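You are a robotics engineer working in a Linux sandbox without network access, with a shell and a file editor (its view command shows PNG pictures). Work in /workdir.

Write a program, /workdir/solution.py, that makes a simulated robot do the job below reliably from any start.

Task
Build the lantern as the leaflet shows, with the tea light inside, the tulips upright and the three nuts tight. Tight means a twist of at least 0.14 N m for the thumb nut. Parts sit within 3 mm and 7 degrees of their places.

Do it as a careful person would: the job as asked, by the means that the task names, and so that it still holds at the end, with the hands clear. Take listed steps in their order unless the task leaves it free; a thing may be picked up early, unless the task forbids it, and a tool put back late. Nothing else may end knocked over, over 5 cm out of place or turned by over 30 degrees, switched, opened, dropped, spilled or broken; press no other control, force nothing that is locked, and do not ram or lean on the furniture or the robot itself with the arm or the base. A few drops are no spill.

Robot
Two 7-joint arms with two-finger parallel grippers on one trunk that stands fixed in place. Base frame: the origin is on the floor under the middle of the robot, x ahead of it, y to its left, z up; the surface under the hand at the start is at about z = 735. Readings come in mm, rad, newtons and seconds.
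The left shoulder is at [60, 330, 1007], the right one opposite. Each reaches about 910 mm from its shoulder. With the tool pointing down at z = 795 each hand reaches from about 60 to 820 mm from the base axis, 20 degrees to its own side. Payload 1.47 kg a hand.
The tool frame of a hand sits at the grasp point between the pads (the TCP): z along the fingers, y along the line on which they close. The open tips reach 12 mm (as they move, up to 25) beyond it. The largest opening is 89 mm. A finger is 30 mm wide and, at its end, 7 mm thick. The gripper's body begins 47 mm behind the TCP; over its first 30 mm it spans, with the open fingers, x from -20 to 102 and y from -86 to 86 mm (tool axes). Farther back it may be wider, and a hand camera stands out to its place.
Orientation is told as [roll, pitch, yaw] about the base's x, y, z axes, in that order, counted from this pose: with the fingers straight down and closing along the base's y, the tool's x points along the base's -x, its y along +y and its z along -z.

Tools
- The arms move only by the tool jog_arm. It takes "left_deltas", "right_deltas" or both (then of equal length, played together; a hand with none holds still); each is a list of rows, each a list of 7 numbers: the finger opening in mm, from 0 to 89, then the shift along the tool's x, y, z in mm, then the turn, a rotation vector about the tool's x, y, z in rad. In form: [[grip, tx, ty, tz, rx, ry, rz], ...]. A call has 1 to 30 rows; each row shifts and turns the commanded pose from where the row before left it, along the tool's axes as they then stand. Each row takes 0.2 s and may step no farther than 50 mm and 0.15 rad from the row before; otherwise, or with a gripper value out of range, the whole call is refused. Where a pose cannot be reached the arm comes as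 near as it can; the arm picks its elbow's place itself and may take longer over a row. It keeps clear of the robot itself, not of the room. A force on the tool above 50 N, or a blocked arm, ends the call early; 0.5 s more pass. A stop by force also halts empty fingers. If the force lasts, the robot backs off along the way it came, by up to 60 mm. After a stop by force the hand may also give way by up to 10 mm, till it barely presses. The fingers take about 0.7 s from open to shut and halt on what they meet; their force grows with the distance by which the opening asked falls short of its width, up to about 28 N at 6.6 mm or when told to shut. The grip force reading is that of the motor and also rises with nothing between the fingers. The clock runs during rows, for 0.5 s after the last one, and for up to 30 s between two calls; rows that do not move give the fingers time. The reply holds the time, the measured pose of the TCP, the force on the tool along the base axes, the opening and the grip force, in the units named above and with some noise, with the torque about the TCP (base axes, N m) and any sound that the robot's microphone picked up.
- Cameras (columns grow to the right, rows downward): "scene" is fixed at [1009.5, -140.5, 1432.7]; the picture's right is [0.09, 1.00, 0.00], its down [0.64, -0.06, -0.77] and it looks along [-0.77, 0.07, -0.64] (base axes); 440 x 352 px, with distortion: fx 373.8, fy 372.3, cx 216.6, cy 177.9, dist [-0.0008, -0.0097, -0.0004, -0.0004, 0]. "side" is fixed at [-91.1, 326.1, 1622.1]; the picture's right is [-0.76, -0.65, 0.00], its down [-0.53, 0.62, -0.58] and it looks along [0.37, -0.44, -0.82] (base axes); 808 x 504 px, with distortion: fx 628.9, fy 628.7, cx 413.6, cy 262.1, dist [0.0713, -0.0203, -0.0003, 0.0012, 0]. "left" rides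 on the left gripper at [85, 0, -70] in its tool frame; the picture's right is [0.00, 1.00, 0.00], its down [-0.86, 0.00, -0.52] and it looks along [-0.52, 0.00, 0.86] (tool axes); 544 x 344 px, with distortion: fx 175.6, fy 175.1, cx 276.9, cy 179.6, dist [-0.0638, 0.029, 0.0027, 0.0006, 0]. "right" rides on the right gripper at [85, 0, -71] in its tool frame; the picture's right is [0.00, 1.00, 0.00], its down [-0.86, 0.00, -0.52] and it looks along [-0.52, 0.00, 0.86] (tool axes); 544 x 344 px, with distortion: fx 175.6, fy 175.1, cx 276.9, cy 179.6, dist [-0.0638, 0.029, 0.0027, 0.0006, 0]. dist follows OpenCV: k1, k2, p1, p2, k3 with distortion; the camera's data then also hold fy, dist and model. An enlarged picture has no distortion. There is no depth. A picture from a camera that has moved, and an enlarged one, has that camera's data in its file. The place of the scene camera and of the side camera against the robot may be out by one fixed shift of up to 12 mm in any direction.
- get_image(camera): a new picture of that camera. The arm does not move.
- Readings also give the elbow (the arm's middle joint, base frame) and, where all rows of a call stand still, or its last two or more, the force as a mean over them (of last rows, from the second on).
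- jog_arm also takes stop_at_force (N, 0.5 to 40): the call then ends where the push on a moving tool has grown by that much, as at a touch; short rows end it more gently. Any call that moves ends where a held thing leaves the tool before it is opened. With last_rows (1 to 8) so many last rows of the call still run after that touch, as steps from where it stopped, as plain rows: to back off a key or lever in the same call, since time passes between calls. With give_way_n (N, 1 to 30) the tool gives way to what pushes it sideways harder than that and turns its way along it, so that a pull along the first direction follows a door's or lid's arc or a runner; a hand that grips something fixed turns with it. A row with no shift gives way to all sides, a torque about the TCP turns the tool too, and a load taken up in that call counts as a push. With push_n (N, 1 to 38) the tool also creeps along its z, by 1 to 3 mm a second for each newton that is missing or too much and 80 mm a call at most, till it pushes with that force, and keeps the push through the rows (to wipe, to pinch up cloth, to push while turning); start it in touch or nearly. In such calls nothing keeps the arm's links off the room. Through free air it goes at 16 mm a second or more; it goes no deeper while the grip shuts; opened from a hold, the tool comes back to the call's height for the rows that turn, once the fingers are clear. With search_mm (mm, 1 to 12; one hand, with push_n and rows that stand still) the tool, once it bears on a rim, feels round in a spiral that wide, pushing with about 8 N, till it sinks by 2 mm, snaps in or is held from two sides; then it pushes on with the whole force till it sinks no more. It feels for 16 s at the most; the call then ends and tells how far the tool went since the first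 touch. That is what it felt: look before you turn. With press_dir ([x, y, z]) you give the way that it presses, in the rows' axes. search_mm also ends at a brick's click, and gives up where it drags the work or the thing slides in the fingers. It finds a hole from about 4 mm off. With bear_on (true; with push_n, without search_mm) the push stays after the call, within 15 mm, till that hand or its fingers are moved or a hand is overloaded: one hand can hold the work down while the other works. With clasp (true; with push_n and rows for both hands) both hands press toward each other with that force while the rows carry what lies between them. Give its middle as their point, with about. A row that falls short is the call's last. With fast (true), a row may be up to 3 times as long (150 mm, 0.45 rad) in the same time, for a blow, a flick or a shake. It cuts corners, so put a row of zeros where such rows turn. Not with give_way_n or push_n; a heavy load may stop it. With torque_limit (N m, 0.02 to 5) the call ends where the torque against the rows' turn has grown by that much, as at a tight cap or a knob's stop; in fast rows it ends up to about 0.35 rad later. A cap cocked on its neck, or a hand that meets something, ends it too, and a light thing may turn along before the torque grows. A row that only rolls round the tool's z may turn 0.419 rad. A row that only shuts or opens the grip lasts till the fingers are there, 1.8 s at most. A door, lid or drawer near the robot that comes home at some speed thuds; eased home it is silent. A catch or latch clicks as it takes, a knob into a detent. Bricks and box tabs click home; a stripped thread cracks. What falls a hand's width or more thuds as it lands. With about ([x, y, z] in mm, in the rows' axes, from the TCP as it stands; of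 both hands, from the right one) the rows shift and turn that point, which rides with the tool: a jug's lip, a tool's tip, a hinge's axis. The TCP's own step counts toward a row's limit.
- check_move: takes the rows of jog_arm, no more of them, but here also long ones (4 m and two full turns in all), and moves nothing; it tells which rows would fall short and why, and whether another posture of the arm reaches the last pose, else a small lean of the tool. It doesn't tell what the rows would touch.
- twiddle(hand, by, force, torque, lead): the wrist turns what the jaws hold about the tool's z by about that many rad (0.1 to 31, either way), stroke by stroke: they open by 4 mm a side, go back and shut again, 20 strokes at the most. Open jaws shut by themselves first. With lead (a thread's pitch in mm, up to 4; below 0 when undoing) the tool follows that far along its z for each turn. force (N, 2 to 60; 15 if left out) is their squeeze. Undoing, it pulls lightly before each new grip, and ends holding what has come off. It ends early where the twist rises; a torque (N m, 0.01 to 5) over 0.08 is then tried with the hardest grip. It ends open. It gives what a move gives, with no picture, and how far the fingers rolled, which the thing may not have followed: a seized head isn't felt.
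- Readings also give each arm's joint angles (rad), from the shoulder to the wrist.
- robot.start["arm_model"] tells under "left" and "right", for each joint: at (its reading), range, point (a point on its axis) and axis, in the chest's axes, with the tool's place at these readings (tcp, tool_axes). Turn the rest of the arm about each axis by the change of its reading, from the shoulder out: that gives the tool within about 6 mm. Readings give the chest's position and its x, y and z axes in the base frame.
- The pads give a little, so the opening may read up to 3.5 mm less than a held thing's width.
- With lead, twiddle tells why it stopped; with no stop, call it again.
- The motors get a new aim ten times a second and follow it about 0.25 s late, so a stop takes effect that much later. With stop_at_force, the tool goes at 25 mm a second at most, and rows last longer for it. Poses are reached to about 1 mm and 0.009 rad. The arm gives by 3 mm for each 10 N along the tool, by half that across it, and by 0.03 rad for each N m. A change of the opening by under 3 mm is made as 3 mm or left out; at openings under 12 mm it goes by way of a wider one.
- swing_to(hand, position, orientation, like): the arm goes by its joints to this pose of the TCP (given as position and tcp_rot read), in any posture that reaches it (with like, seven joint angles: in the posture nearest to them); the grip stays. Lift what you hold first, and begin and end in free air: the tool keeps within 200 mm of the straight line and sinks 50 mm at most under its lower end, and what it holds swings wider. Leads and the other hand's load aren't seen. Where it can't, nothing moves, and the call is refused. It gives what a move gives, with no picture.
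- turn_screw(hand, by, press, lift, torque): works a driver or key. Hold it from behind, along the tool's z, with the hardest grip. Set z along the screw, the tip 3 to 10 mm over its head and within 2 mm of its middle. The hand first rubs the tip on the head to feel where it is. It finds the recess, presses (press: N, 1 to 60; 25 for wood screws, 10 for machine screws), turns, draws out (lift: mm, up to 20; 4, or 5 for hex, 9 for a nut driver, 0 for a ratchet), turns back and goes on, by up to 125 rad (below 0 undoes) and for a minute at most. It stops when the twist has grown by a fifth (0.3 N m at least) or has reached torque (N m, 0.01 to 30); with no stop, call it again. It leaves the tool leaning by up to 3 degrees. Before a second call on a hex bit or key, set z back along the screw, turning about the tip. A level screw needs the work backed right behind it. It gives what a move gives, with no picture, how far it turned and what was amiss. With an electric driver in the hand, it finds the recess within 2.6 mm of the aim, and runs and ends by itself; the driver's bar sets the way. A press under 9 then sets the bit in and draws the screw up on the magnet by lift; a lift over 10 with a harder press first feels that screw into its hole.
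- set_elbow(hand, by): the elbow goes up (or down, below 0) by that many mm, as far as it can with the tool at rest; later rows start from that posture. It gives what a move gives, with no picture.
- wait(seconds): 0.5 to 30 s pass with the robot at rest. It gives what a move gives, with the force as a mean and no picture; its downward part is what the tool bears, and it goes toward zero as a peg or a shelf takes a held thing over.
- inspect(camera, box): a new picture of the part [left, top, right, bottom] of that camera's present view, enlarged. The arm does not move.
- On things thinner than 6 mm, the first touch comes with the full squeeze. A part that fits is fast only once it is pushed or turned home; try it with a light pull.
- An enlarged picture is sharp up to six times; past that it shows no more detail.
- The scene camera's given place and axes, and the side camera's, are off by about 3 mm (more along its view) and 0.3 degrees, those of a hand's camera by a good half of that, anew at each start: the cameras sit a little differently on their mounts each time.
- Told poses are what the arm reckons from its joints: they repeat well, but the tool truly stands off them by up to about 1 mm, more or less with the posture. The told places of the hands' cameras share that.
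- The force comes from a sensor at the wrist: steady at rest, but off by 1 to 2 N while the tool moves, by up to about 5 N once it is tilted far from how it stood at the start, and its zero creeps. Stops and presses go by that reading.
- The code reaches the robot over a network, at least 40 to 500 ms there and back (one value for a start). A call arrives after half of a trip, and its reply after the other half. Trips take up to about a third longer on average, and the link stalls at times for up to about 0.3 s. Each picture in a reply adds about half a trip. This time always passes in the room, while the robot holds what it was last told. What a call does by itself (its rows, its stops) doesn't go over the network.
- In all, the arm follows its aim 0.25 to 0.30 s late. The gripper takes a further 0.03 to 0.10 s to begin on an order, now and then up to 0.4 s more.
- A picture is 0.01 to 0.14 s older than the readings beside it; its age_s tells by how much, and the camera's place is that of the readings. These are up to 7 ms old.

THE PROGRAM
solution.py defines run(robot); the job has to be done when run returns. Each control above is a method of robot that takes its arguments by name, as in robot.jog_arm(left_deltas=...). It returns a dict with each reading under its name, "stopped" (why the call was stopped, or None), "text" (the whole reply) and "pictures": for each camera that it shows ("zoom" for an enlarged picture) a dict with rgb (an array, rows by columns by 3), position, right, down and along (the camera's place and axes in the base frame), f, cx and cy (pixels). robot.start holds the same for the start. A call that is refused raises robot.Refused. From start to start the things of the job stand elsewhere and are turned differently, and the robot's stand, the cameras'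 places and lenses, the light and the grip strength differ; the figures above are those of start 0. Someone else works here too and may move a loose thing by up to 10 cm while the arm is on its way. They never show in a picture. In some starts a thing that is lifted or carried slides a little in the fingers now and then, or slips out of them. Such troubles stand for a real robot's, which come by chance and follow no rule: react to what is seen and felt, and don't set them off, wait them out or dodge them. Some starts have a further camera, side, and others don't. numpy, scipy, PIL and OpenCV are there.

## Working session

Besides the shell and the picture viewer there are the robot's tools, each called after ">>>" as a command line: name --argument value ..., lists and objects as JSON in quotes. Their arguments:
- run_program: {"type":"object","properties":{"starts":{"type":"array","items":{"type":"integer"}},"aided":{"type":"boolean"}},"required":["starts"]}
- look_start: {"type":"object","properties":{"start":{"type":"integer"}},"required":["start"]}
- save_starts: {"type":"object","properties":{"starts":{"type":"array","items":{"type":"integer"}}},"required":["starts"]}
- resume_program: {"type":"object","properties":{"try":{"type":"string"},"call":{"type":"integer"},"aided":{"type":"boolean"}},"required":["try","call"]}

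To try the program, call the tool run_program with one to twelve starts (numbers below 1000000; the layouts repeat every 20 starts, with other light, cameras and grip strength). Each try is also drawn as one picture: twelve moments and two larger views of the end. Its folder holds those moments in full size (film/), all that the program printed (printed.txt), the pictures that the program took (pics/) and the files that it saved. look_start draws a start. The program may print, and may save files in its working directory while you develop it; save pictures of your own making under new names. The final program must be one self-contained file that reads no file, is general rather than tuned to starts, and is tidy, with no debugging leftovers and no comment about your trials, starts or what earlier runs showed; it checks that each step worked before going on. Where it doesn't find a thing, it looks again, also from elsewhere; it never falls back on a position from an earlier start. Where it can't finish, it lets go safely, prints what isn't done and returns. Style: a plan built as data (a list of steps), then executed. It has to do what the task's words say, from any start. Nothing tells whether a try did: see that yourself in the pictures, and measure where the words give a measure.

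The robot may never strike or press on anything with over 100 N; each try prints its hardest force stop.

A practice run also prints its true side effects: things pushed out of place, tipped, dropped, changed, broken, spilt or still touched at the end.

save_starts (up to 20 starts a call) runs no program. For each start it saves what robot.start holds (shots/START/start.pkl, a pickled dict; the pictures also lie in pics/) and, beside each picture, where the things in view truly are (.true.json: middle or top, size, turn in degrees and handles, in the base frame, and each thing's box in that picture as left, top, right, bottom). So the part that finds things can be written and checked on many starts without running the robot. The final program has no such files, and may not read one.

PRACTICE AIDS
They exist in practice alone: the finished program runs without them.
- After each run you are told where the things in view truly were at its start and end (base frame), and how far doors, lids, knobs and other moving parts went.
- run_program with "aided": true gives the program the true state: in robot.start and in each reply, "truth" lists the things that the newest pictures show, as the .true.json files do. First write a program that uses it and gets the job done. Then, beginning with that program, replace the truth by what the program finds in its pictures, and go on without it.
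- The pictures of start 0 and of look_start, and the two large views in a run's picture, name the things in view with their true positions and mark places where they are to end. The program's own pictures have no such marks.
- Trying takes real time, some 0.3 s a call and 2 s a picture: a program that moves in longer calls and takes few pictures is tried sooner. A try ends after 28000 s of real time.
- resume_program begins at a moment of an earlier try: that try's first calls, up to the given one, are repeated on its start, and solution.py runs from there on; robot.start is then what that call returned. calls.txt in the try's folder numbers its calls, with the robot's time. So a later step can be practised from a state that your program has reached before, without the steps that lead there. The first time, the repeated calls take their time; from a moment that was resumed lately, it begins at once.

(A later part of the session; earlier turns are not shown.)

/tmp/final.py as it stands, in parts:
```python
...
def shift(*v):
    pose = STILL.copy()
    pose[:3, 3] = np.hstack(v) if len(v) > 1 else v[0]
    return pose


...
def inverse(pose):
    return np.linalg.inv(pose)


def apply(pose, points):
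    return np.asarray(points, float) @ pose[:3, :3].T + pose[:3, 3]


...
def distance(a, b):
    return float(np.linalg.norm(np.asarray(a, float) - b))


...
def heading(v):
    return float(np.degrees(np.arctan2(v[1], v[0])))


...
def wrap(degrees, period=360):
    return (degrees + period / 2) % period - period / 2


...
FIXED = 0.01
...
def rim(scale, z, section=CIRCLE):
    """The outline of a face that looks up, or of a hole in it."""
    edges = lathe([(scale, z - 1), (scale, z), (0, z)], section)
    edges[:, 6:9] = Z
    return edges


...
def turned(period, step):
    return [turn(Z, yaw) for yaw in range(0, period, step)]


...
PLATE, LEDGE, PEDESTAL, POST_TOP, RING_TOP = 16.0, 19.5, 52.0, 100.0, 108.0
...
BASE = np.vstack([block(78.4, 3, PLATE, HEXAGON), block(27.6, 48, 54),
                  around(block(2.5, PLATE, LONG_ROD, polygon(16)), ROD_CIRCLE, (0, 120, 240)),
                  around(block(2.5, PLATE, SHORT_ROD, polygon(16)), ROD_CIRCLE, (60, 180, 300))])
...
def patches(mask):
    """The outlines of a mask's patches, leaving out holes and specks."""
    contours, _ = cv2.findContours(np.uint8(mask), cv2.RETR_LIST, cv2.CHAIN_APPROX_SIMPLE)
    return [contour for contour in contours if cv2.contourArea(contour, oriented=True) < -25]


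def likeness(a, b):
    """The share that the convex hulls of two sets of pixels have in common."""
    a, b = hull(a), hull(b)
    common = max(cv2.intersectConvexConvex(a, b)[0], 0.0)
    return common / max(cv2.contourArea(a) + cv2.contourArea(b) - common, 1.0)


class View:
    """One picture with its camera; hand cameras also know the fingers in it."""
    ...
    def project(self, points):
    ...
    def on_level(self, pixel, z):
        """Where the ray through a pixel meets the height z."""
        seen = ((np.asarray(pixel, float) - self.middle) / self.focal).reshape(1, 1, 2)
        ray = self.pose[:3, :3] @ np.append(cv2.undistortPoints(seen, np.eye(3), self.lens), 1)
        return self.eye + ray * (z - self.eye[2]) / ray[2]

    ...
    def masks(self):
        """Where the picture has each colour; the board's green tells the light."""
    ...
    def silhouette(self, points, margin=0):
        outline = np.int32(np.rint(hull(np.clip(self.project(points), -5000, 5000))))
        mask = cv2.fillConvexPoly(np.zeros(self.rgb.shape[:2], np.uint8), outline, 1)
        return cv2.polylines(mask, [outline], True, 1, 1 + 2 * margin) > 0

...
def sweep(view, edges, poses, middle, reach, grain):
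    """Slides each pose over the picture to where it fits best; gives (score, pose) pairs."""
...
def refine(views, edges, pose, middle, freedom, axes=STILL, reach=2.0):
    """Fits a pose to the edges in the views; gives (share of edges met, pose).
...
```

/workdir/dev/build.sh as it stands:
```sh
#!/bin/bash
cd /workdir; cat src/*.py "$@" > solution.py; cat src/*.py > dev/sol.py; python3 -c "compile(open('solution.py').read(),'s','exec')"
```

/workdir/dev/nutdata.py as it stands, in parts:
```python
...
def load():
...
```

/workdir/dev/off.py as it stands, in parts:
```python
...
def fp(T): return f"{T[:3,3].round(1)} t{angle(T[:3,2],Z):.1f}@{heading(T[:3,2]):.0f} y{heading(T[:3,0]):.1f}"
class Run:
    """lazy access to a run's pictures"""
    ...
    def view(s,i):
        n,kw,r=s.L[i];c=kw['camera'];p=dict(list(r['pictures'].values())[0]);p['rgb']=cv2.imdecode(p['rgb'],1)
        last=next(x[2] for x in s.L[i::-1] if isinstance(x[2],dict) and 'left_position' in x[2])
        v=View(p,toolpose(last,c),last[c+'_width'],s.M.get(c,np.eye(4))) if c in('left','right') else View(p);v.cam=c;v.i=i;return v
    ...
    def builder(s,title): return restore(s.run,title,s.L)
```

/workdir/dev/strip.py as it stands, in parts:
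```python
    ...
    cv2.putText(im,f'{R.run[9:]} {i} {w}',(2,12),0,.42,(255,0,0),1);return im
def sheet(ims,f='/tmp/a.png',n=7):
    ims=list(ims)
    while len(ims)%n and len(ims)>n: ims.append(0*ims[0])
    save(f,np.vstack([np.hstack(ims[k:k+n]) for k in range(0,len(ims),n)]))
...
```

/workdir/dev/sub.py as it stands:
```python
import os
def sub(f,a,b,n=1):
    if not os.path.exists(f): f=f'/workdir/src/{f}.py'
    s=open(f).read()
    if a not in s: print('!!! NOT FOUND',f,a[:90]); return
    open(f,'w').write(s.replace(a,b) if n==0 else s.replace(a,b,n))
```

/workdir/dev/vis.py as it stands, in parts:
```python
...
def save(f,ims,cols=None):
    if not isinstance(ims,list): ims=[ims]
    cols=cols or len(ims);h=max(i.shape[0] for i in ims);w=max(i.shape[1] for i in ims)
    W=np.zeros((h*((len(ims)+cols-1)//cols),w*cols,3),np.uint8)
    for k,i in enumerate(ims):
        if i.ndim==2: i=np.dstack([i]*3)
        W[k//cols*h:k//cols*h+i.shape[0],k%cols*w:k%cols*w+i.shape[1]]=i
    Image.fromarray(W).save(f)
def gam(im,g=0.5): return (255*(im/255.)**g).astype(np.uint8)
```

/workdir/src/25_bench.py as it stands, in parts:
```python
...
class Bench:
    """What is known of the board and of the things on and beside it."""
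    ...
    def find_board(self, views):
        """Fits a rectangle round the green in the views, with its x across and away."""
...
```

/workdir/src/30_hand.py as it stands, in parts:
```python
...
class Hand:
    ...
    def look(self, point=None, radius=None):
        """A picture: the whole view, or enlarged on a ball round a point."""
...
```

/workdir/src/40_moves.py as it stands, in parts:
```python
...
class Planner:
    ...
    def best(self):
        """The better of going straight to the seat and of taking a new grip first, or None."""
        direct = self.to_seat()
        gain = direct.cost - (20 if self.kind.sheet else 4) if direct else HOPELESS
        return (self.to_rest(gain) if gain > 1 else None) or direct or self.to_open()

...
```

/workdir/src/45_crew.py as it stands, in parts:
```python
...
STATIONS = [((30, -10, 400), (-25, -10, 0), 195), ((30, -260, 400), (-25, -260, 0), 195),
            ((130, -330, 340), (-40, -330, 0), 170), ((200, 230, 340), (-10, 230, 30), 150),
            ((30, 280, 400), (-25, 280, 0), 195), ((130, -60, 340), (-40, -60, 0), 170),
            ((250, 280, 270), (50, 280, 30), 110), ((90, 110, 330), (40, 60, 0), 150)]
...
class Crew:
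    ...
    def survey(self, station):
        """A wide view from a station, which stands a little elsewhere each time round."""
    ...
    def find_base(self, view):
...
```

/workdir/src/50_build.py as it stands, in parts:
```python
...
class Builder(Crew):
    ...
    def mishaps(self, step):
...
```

```bash
cd /workdir; cat > /tmp/e.py <<'E'
from sub import sub
sub('45_crew','''        bench.find_board([View(self.robot.get_image(camera="scene")["pictures"]["scene"])])
        bench.lantern = self.find_base(self.survey(STATIONS[0]))
''','''        scene = View(self.robot.get_image(camera="scene")["pictures"]["scene"])
        bench.find_board([hand.look() for hand in self.hands] if self.attempt % 2 else [scene])
        bench.lantern = self.find_base(self.survey(STATIONS[(0, 5, 7)[self.attempt % 3]]))
''')
sub('45_crew','''        self.hand, self.surveys, self.tried = None, 0, []
''','''        self.hand, self.surveys = None, 0
        self.attempt, self.tried = 0, []
''')
sub('50_build','''            with self.mishaps(step):
                if attempt and''','''            self.attempt = attempt
            with self.mishaps(step):
                if attempt and''')
E
dev/py /tmp/e.py; dev/build.sh dev/rec.py; cat > /tmp/a.py <<'E'
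from off import *
for s in range(0,20,2):
    st=pickle.load(open(f'/workdir/shots/{s}/start.pkl','rb'));b=Bench();P=st['pictures']
    b.find_board([View(P['scene'])]);a=fp(b.board),b.half.round()
    b.find_board([View(P['left']),View(P['right'])]);print(s,*a,'|',fp(b.board),b.half.round())
for run in ('016_start13','016_start3'):
    R=Run(run);B=R.builder('cup on the pedestal')
    for i in R.ids:
        if 90<i<117 and R.L[i][0]=='inspect' and R.L[i][1]['box'][2]-R.L[i][1]['box'][0]>150:
            v=R.view(i)
            try: print(run,i,apply(inverse(B.bench.board),v.eye).round(),fp(B.find_base(v)))
            except Trouble as e: print(run,i,e)
E
timeout 500 dev/py /tmp/a.py
```

```text
0 [395.3 -53.1 747. ] t0.0@0 y0.1 [158. 399.] | [384.  -50.2 747. ] t0.0@0 y0.2 [158. 397.]
2 [393.6  14.9 747. ] t0.0@0 y0.1 [160. 403.] | [416.1  -0.2 747. ] t0.0@0 y-0.8 [132. 399.]
4 [538.   47.6 747. ] t0.0@0 y-0.1 [160. 400.] | [534.5  49.4 747. ] t0.0@0 y0.0 [161. 400.]
6 [439.4  41.3 747. ] t0.0@0 y-0.2 [159. 399.] | [445.6  51.8 747. ] t0.0@0 y-0.5 [146. 398.]
8 [440.3 102.9 747. ] t0.0@0 y-0.1 [159. 402.] | [433.7 100.2 747. ] t0.0@0 y0.1 [161. 402.]
10 [528.2 -58.2 747. ] t0.0@0 y-0.0 [159. 402.] | [534.  -51.4 747. ] t0.0@0 y-0.1 [158. 400.]
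12 [389.6 108.9 747. ] t0.0@0 y-0.1 [157. 398.] | [405.3  98.6 747. ] t0.0@0 y0.2 [137. 398.]
14 [477.2  89.1 747. ] t0.0@0 y-0.2 [159. 396.] | [485.1  98.2 747. ] t0.0@0 y0.1 [162. 401.]
16 [485.8  -9.4 747. ] t0.0@0 y0.3 [159. 400.] | [487.9   0.7 747. ] t0.0@0 y0.2 [160. 399.]
18 [376.1   5.  747. ] t0.0@0 y0.3 [159. 397.] | [384.1  -1.4 747. ] t0.0@0 y0.1 [162. 402.]
016_start13 99 [ 34. 281. 402.] [466.9  -5.7 746.8] t0.0@64 y26.7
016_start13 103 [204. 233. 342.] [469.9  -2.9 746.8] t0.0@-171 y89.8
016_start13 107 [ 36.  -8. 401.] [ 476.2 -207.7  746.8] t0.0@-164 y95.9
016_start13 112 [  36. -262.  403.] [469.4  -1.2 746.8] t0.0@69 y90.3
016_start13 116 [ 136. -331.  342.] [ 480.6 -218.2  746.8] t0.0@153 y92.0
016_start3 99 [ 39. 291. 396.] [422.3 -44.5 746.7] t0.0@-151 y92.9
016_start3 103 the lantern's base is not to be seen
016_start3 107 [ 38.   3. 397.] [ 429.2 -239.4  746.7] t0.0@42 y89.8
016_start3 112 [  35. -249.  400.] [419.2 -53.4 746.7] t0.0@74 y90.0
016_start3 116 [ 135. -319.  339.] [ 434.9 -253.6  746.7] t0.0@62 y90.2
```

```bash
cd /workdir; cat > /tmp/a.py <<'E'
from off import *
ims=[]
for run in ('016_start13','016_start3'):
    R=Run(run);first=[i for i in R.ids if R.L[i][0]=='inspect'][0];row=[]
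    for i in (first,107):
        v=R.view(i);im=gam(v.rgb,.7).copy();cv2.drawContours(im,patches(v.masks['dark']),-1,(255,0,255),1);cv2.putText(im,f'{run} {i} {v.cam}',(2,12),0,.42,(255,0,0),1);row.append(im)
    ims.append(np.hstack(row))
save('/tmp/a.png',np.vstack(ims))
E
timeout 500 dev/py /tmp/a.py
```

```text
(no output)
```

View /tmp/a.png

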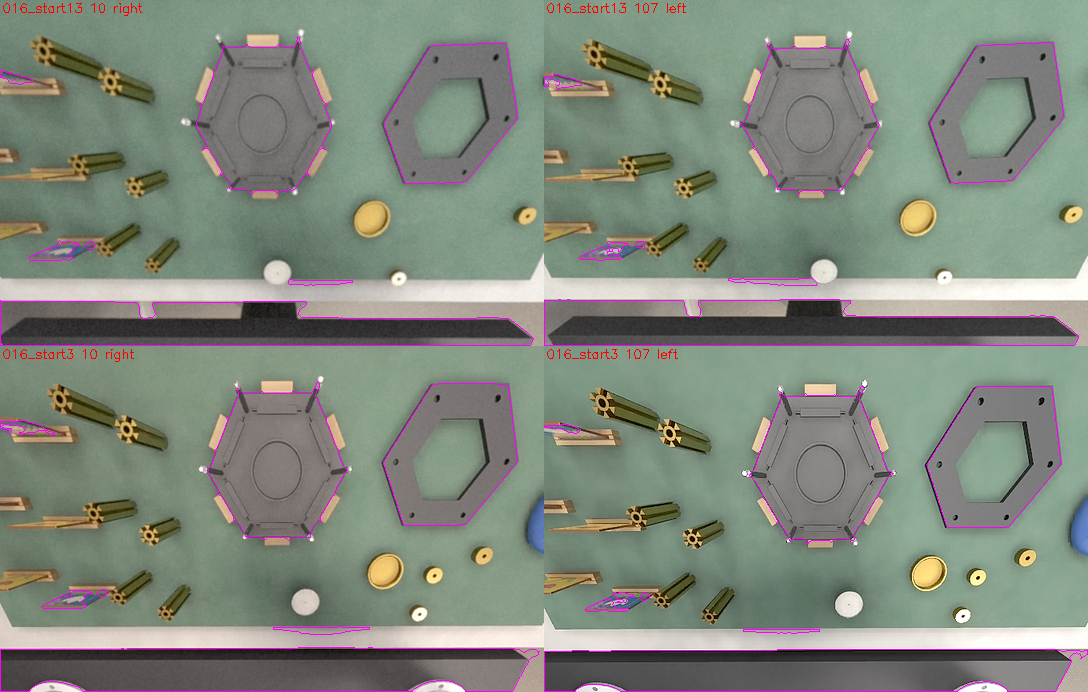

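```bash
cd /workdir; cat > /tmp/a.py <<'E'
from off import *
for run in sorted(glob.glob('/workdir/runs/01[456]_*')):
    run=run.split('/')[-1];R=Run(run);B=R.builder('cup on the pedestal');b=B.bench
    ids=[i for i in R.ids if i<120 and R.L[i][0]=='inspect' and R.L[i][1]['box'][2]-R.L[i][1]['box'][0]>150];s=''
    for i in ids:
        v=R.view(i)
        if abs(apply(inverse(b.board),v.eye)[1])>100: continue
        s+=' |'
        for outline in patches(v.masks["dark"]):
            spot = v.on_level(cv2.minEnclosingCircle(outline)[0], b.top + PLATE)
            lk=likeness(outline, v.project(spot + rim(75, 0)[:, :3]))
            if lk > 0.4:
                f=sweep(v, BASE,[shift(spot - PLATE*Z) @ yaw for yaw in turned(120, 2)], PLATE*Z, 25, 1.0)
                r=best(refine([v], BASE, p, PLATE*Z, [3, 3, FIXED, FIXED, FIXED, 3]) for _,p in best(f,4))
                d=distance(r[1][:3,3],b.lantern[:3,3])
                s+=f" {'B' if d<30 else 'r'} {best(f)[0]:.2f} {r[0]:.2f} g{v.masks['green'][v.silhouette(spot+rim(30,0)[:,:3])].mean():.1f}"+(f" d{d:.0f}/{wrap(heading(r[1][:3,0])-heading(b.lantern[:3,0]),120):.0f}" if d<30 else '')
    print(run[-7:],s)
E
timeout 550 dev/py /tmp/a.py
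```

```text
_start0  | B 0.27 0.45 g0.0 d2/-60 r 0.22 0.18 g1.0 | B 0.34 0.46 g0.0 d2/-60 r 0.22 0.21 g1.0
_start1  | B 0.28 0.25 g0.0 d2/-58 r 0.25 0.19 g1.0 | B 0.29 0.40 g0.0 d1/-0 r 0.22 0.15 g1.0
start10  | r 0.14 0.12 g0.0 B 0.26 0.27 g0.0 d1/-1 r 0.22 0.25 g1.0 | r 0.17 0.12 g0.0 B 0.28 0.20 g0.0 d4/2 r 0.24 0.22 g1.0
start17  | B 0.25 0.42 g0.0 d0/0 r 0.25 0.20 g0.8 | B 0.27 0.30 g0.0 d2/-0 r 0.25 0.18 g0.8
_start4  | r 0.14 0.10 g0.0 B 0.27 0.47 g0.0 d1/60 r 0.21 0.17 g1.0 | r 0.11 0.13 g0.0 r 0.15 0.14 g0.0 B 0.28 0.47 g0.0 d0/60 r 0.22 0.19 g1.0
_start7  | r 0.17 0.16 g0.0 B 0.25 0.45 g0.0 d0/60 r 0.22 0.21 g1.0 | r 0.14 0.10 g0.0 B 0.25 0.22 g0.0 d5/-1 r 0.24 0.18 g1.0
_start2  | B 0.29 0.39 g0.0 d1/-60 r 0.26 0.22 g0.7 | B 0.28 0.39 g0.0 d1/0 r 0.27 0.18 g0.7
_start5  | r 0.15 0.11 g0.0 B 0.35 0.35 g0.0 d1/0 r 0.21 0.20 g1.0 | r 0.17 0.14 g0.0 B 0.41 0.49 g0.0 d1/0 r 0.23 0.18 g1.0
_start8  | B 0.26 0.28 g0.0 d1/60 r 0.24 0.23 g1.0 | B 0.28 0.46 g0.0 d0/-0 r 0.23 0.18 g1.0
start11  | r 0.24 0.18 g1.0 B 0.27 0.22 g0.0 d3/58 | r 0.25 0.20 g1.0 B 0.29 0.23 g0.0 d5/-0
start12  | B 0.26 0.50 g0.0 d0/-0 r 0.23 0.18 g1.0 | B 0.25 0.53 g0.0 d0/0 r 0.26 0.19 g1.0
start13  | r 0.23 0.16 g1.0 B 0.25 0.22 g0.0 d6/-0 | r 0.25 0.15 g1.0 B 0.24 0.20 g0.0 d5/4
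start14  | r 0.24 0.18 g1.0 B 0.30 0.19 g0.0 d4/-59 | r 0.27 0.20 g1.0 B 0.27 0.24 g0.0 d3/-58
start15  | r 0.24 0.17 g1.0 B 0.27 0.23 g0.0 d3/-58 | r 0.25 0.19 g1.0 B 0.26 0.16 g0.0 d6/-59
start16 
start18  | r 0.25 0.23 g1.0 B 0.29 0.24 g0.0 d4/4 | r 0.23 0.19 g1.0 B 0.25 0.25 g0.0 d2/-2
start19  | B 0.24 0.19 g0.0 d3/1 r 0.22 0.21 g1.0 | B 0.26 0.21 g0.0 d6/59 r 0.24 0.20 g1.0
start28  | B 0.25 0.18 g0.0 d4/56 r 0.21 0.21 g1.0 | B 0.25 0.25 g0.0 d2/60 r 0.23 0.15 g1.0
_start3  | r 0.22 0.19 g1.0 B 0.25 0.24 g0.0 d3/-58 | r 0.25 0.19 g1.0 B 0.24 0.25 g0.0 d5/60
_start6  | B 0.27 0.16 g0.0 d6/1 r 0.22 0.17 g1.0 | B 0.26 0.43 g0.0 d0/60 r 0.24 0.17 g1.0
_start9  | r 0.21 0.18 g1.0 B 0.28 0.34 g0.0 d1/1 | r 0.21 0.13 g1.0 B 0.25 0.21 g0.0 d2/-0
```

```bash
cd /workdir && wc -l src/* && ls dev runs 2>/dev/null | head -80
```

```text
  113 src/00_head.py
  103 src/10_parts.py
  207 src/15_kinds.py
  378 src/20_vision.py
  261 src/25_bench.py
  222 src/30_hand.py
  184 src/40_moves.py
  222 src/45_crew.py
  262 src/50_build.py
   56 src/60_plan.py
 2008 total
dev:
build.sh
drift.py
drop.py
ends.py
final.py
firstgo.py
lib0.py
meas.py
mont.py
names.py
nutdata.py
off.py
plan.py
py
rec.py
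shifts.py
show.sh
sol.py
stock.py
stops.py
strip.py
sub.py
t1.py
t2.py
t3.py
t4.py
vis.py
zone.py

runs:
002_start0
003_start1
004_start1
005_start0
006_start4
007_start0
007_start7
008_start10
009_start1
010_start1
011_start0
011_start10
011_start17
011_start4
012_start0
012_start17
012_start4
013_start1
013_start4
014_start0
014_start1
014_start10
014_start17
014_start4
014_start7
015_start2
015_start5
015_start8
016_start11
016_start12
016_start13
016_start14
016_start15
016_start16
016_start18
016_start19
016_start28
016_start3
016_start6
016_start9
017_start13
017_start16
018_start13
018_start16
```

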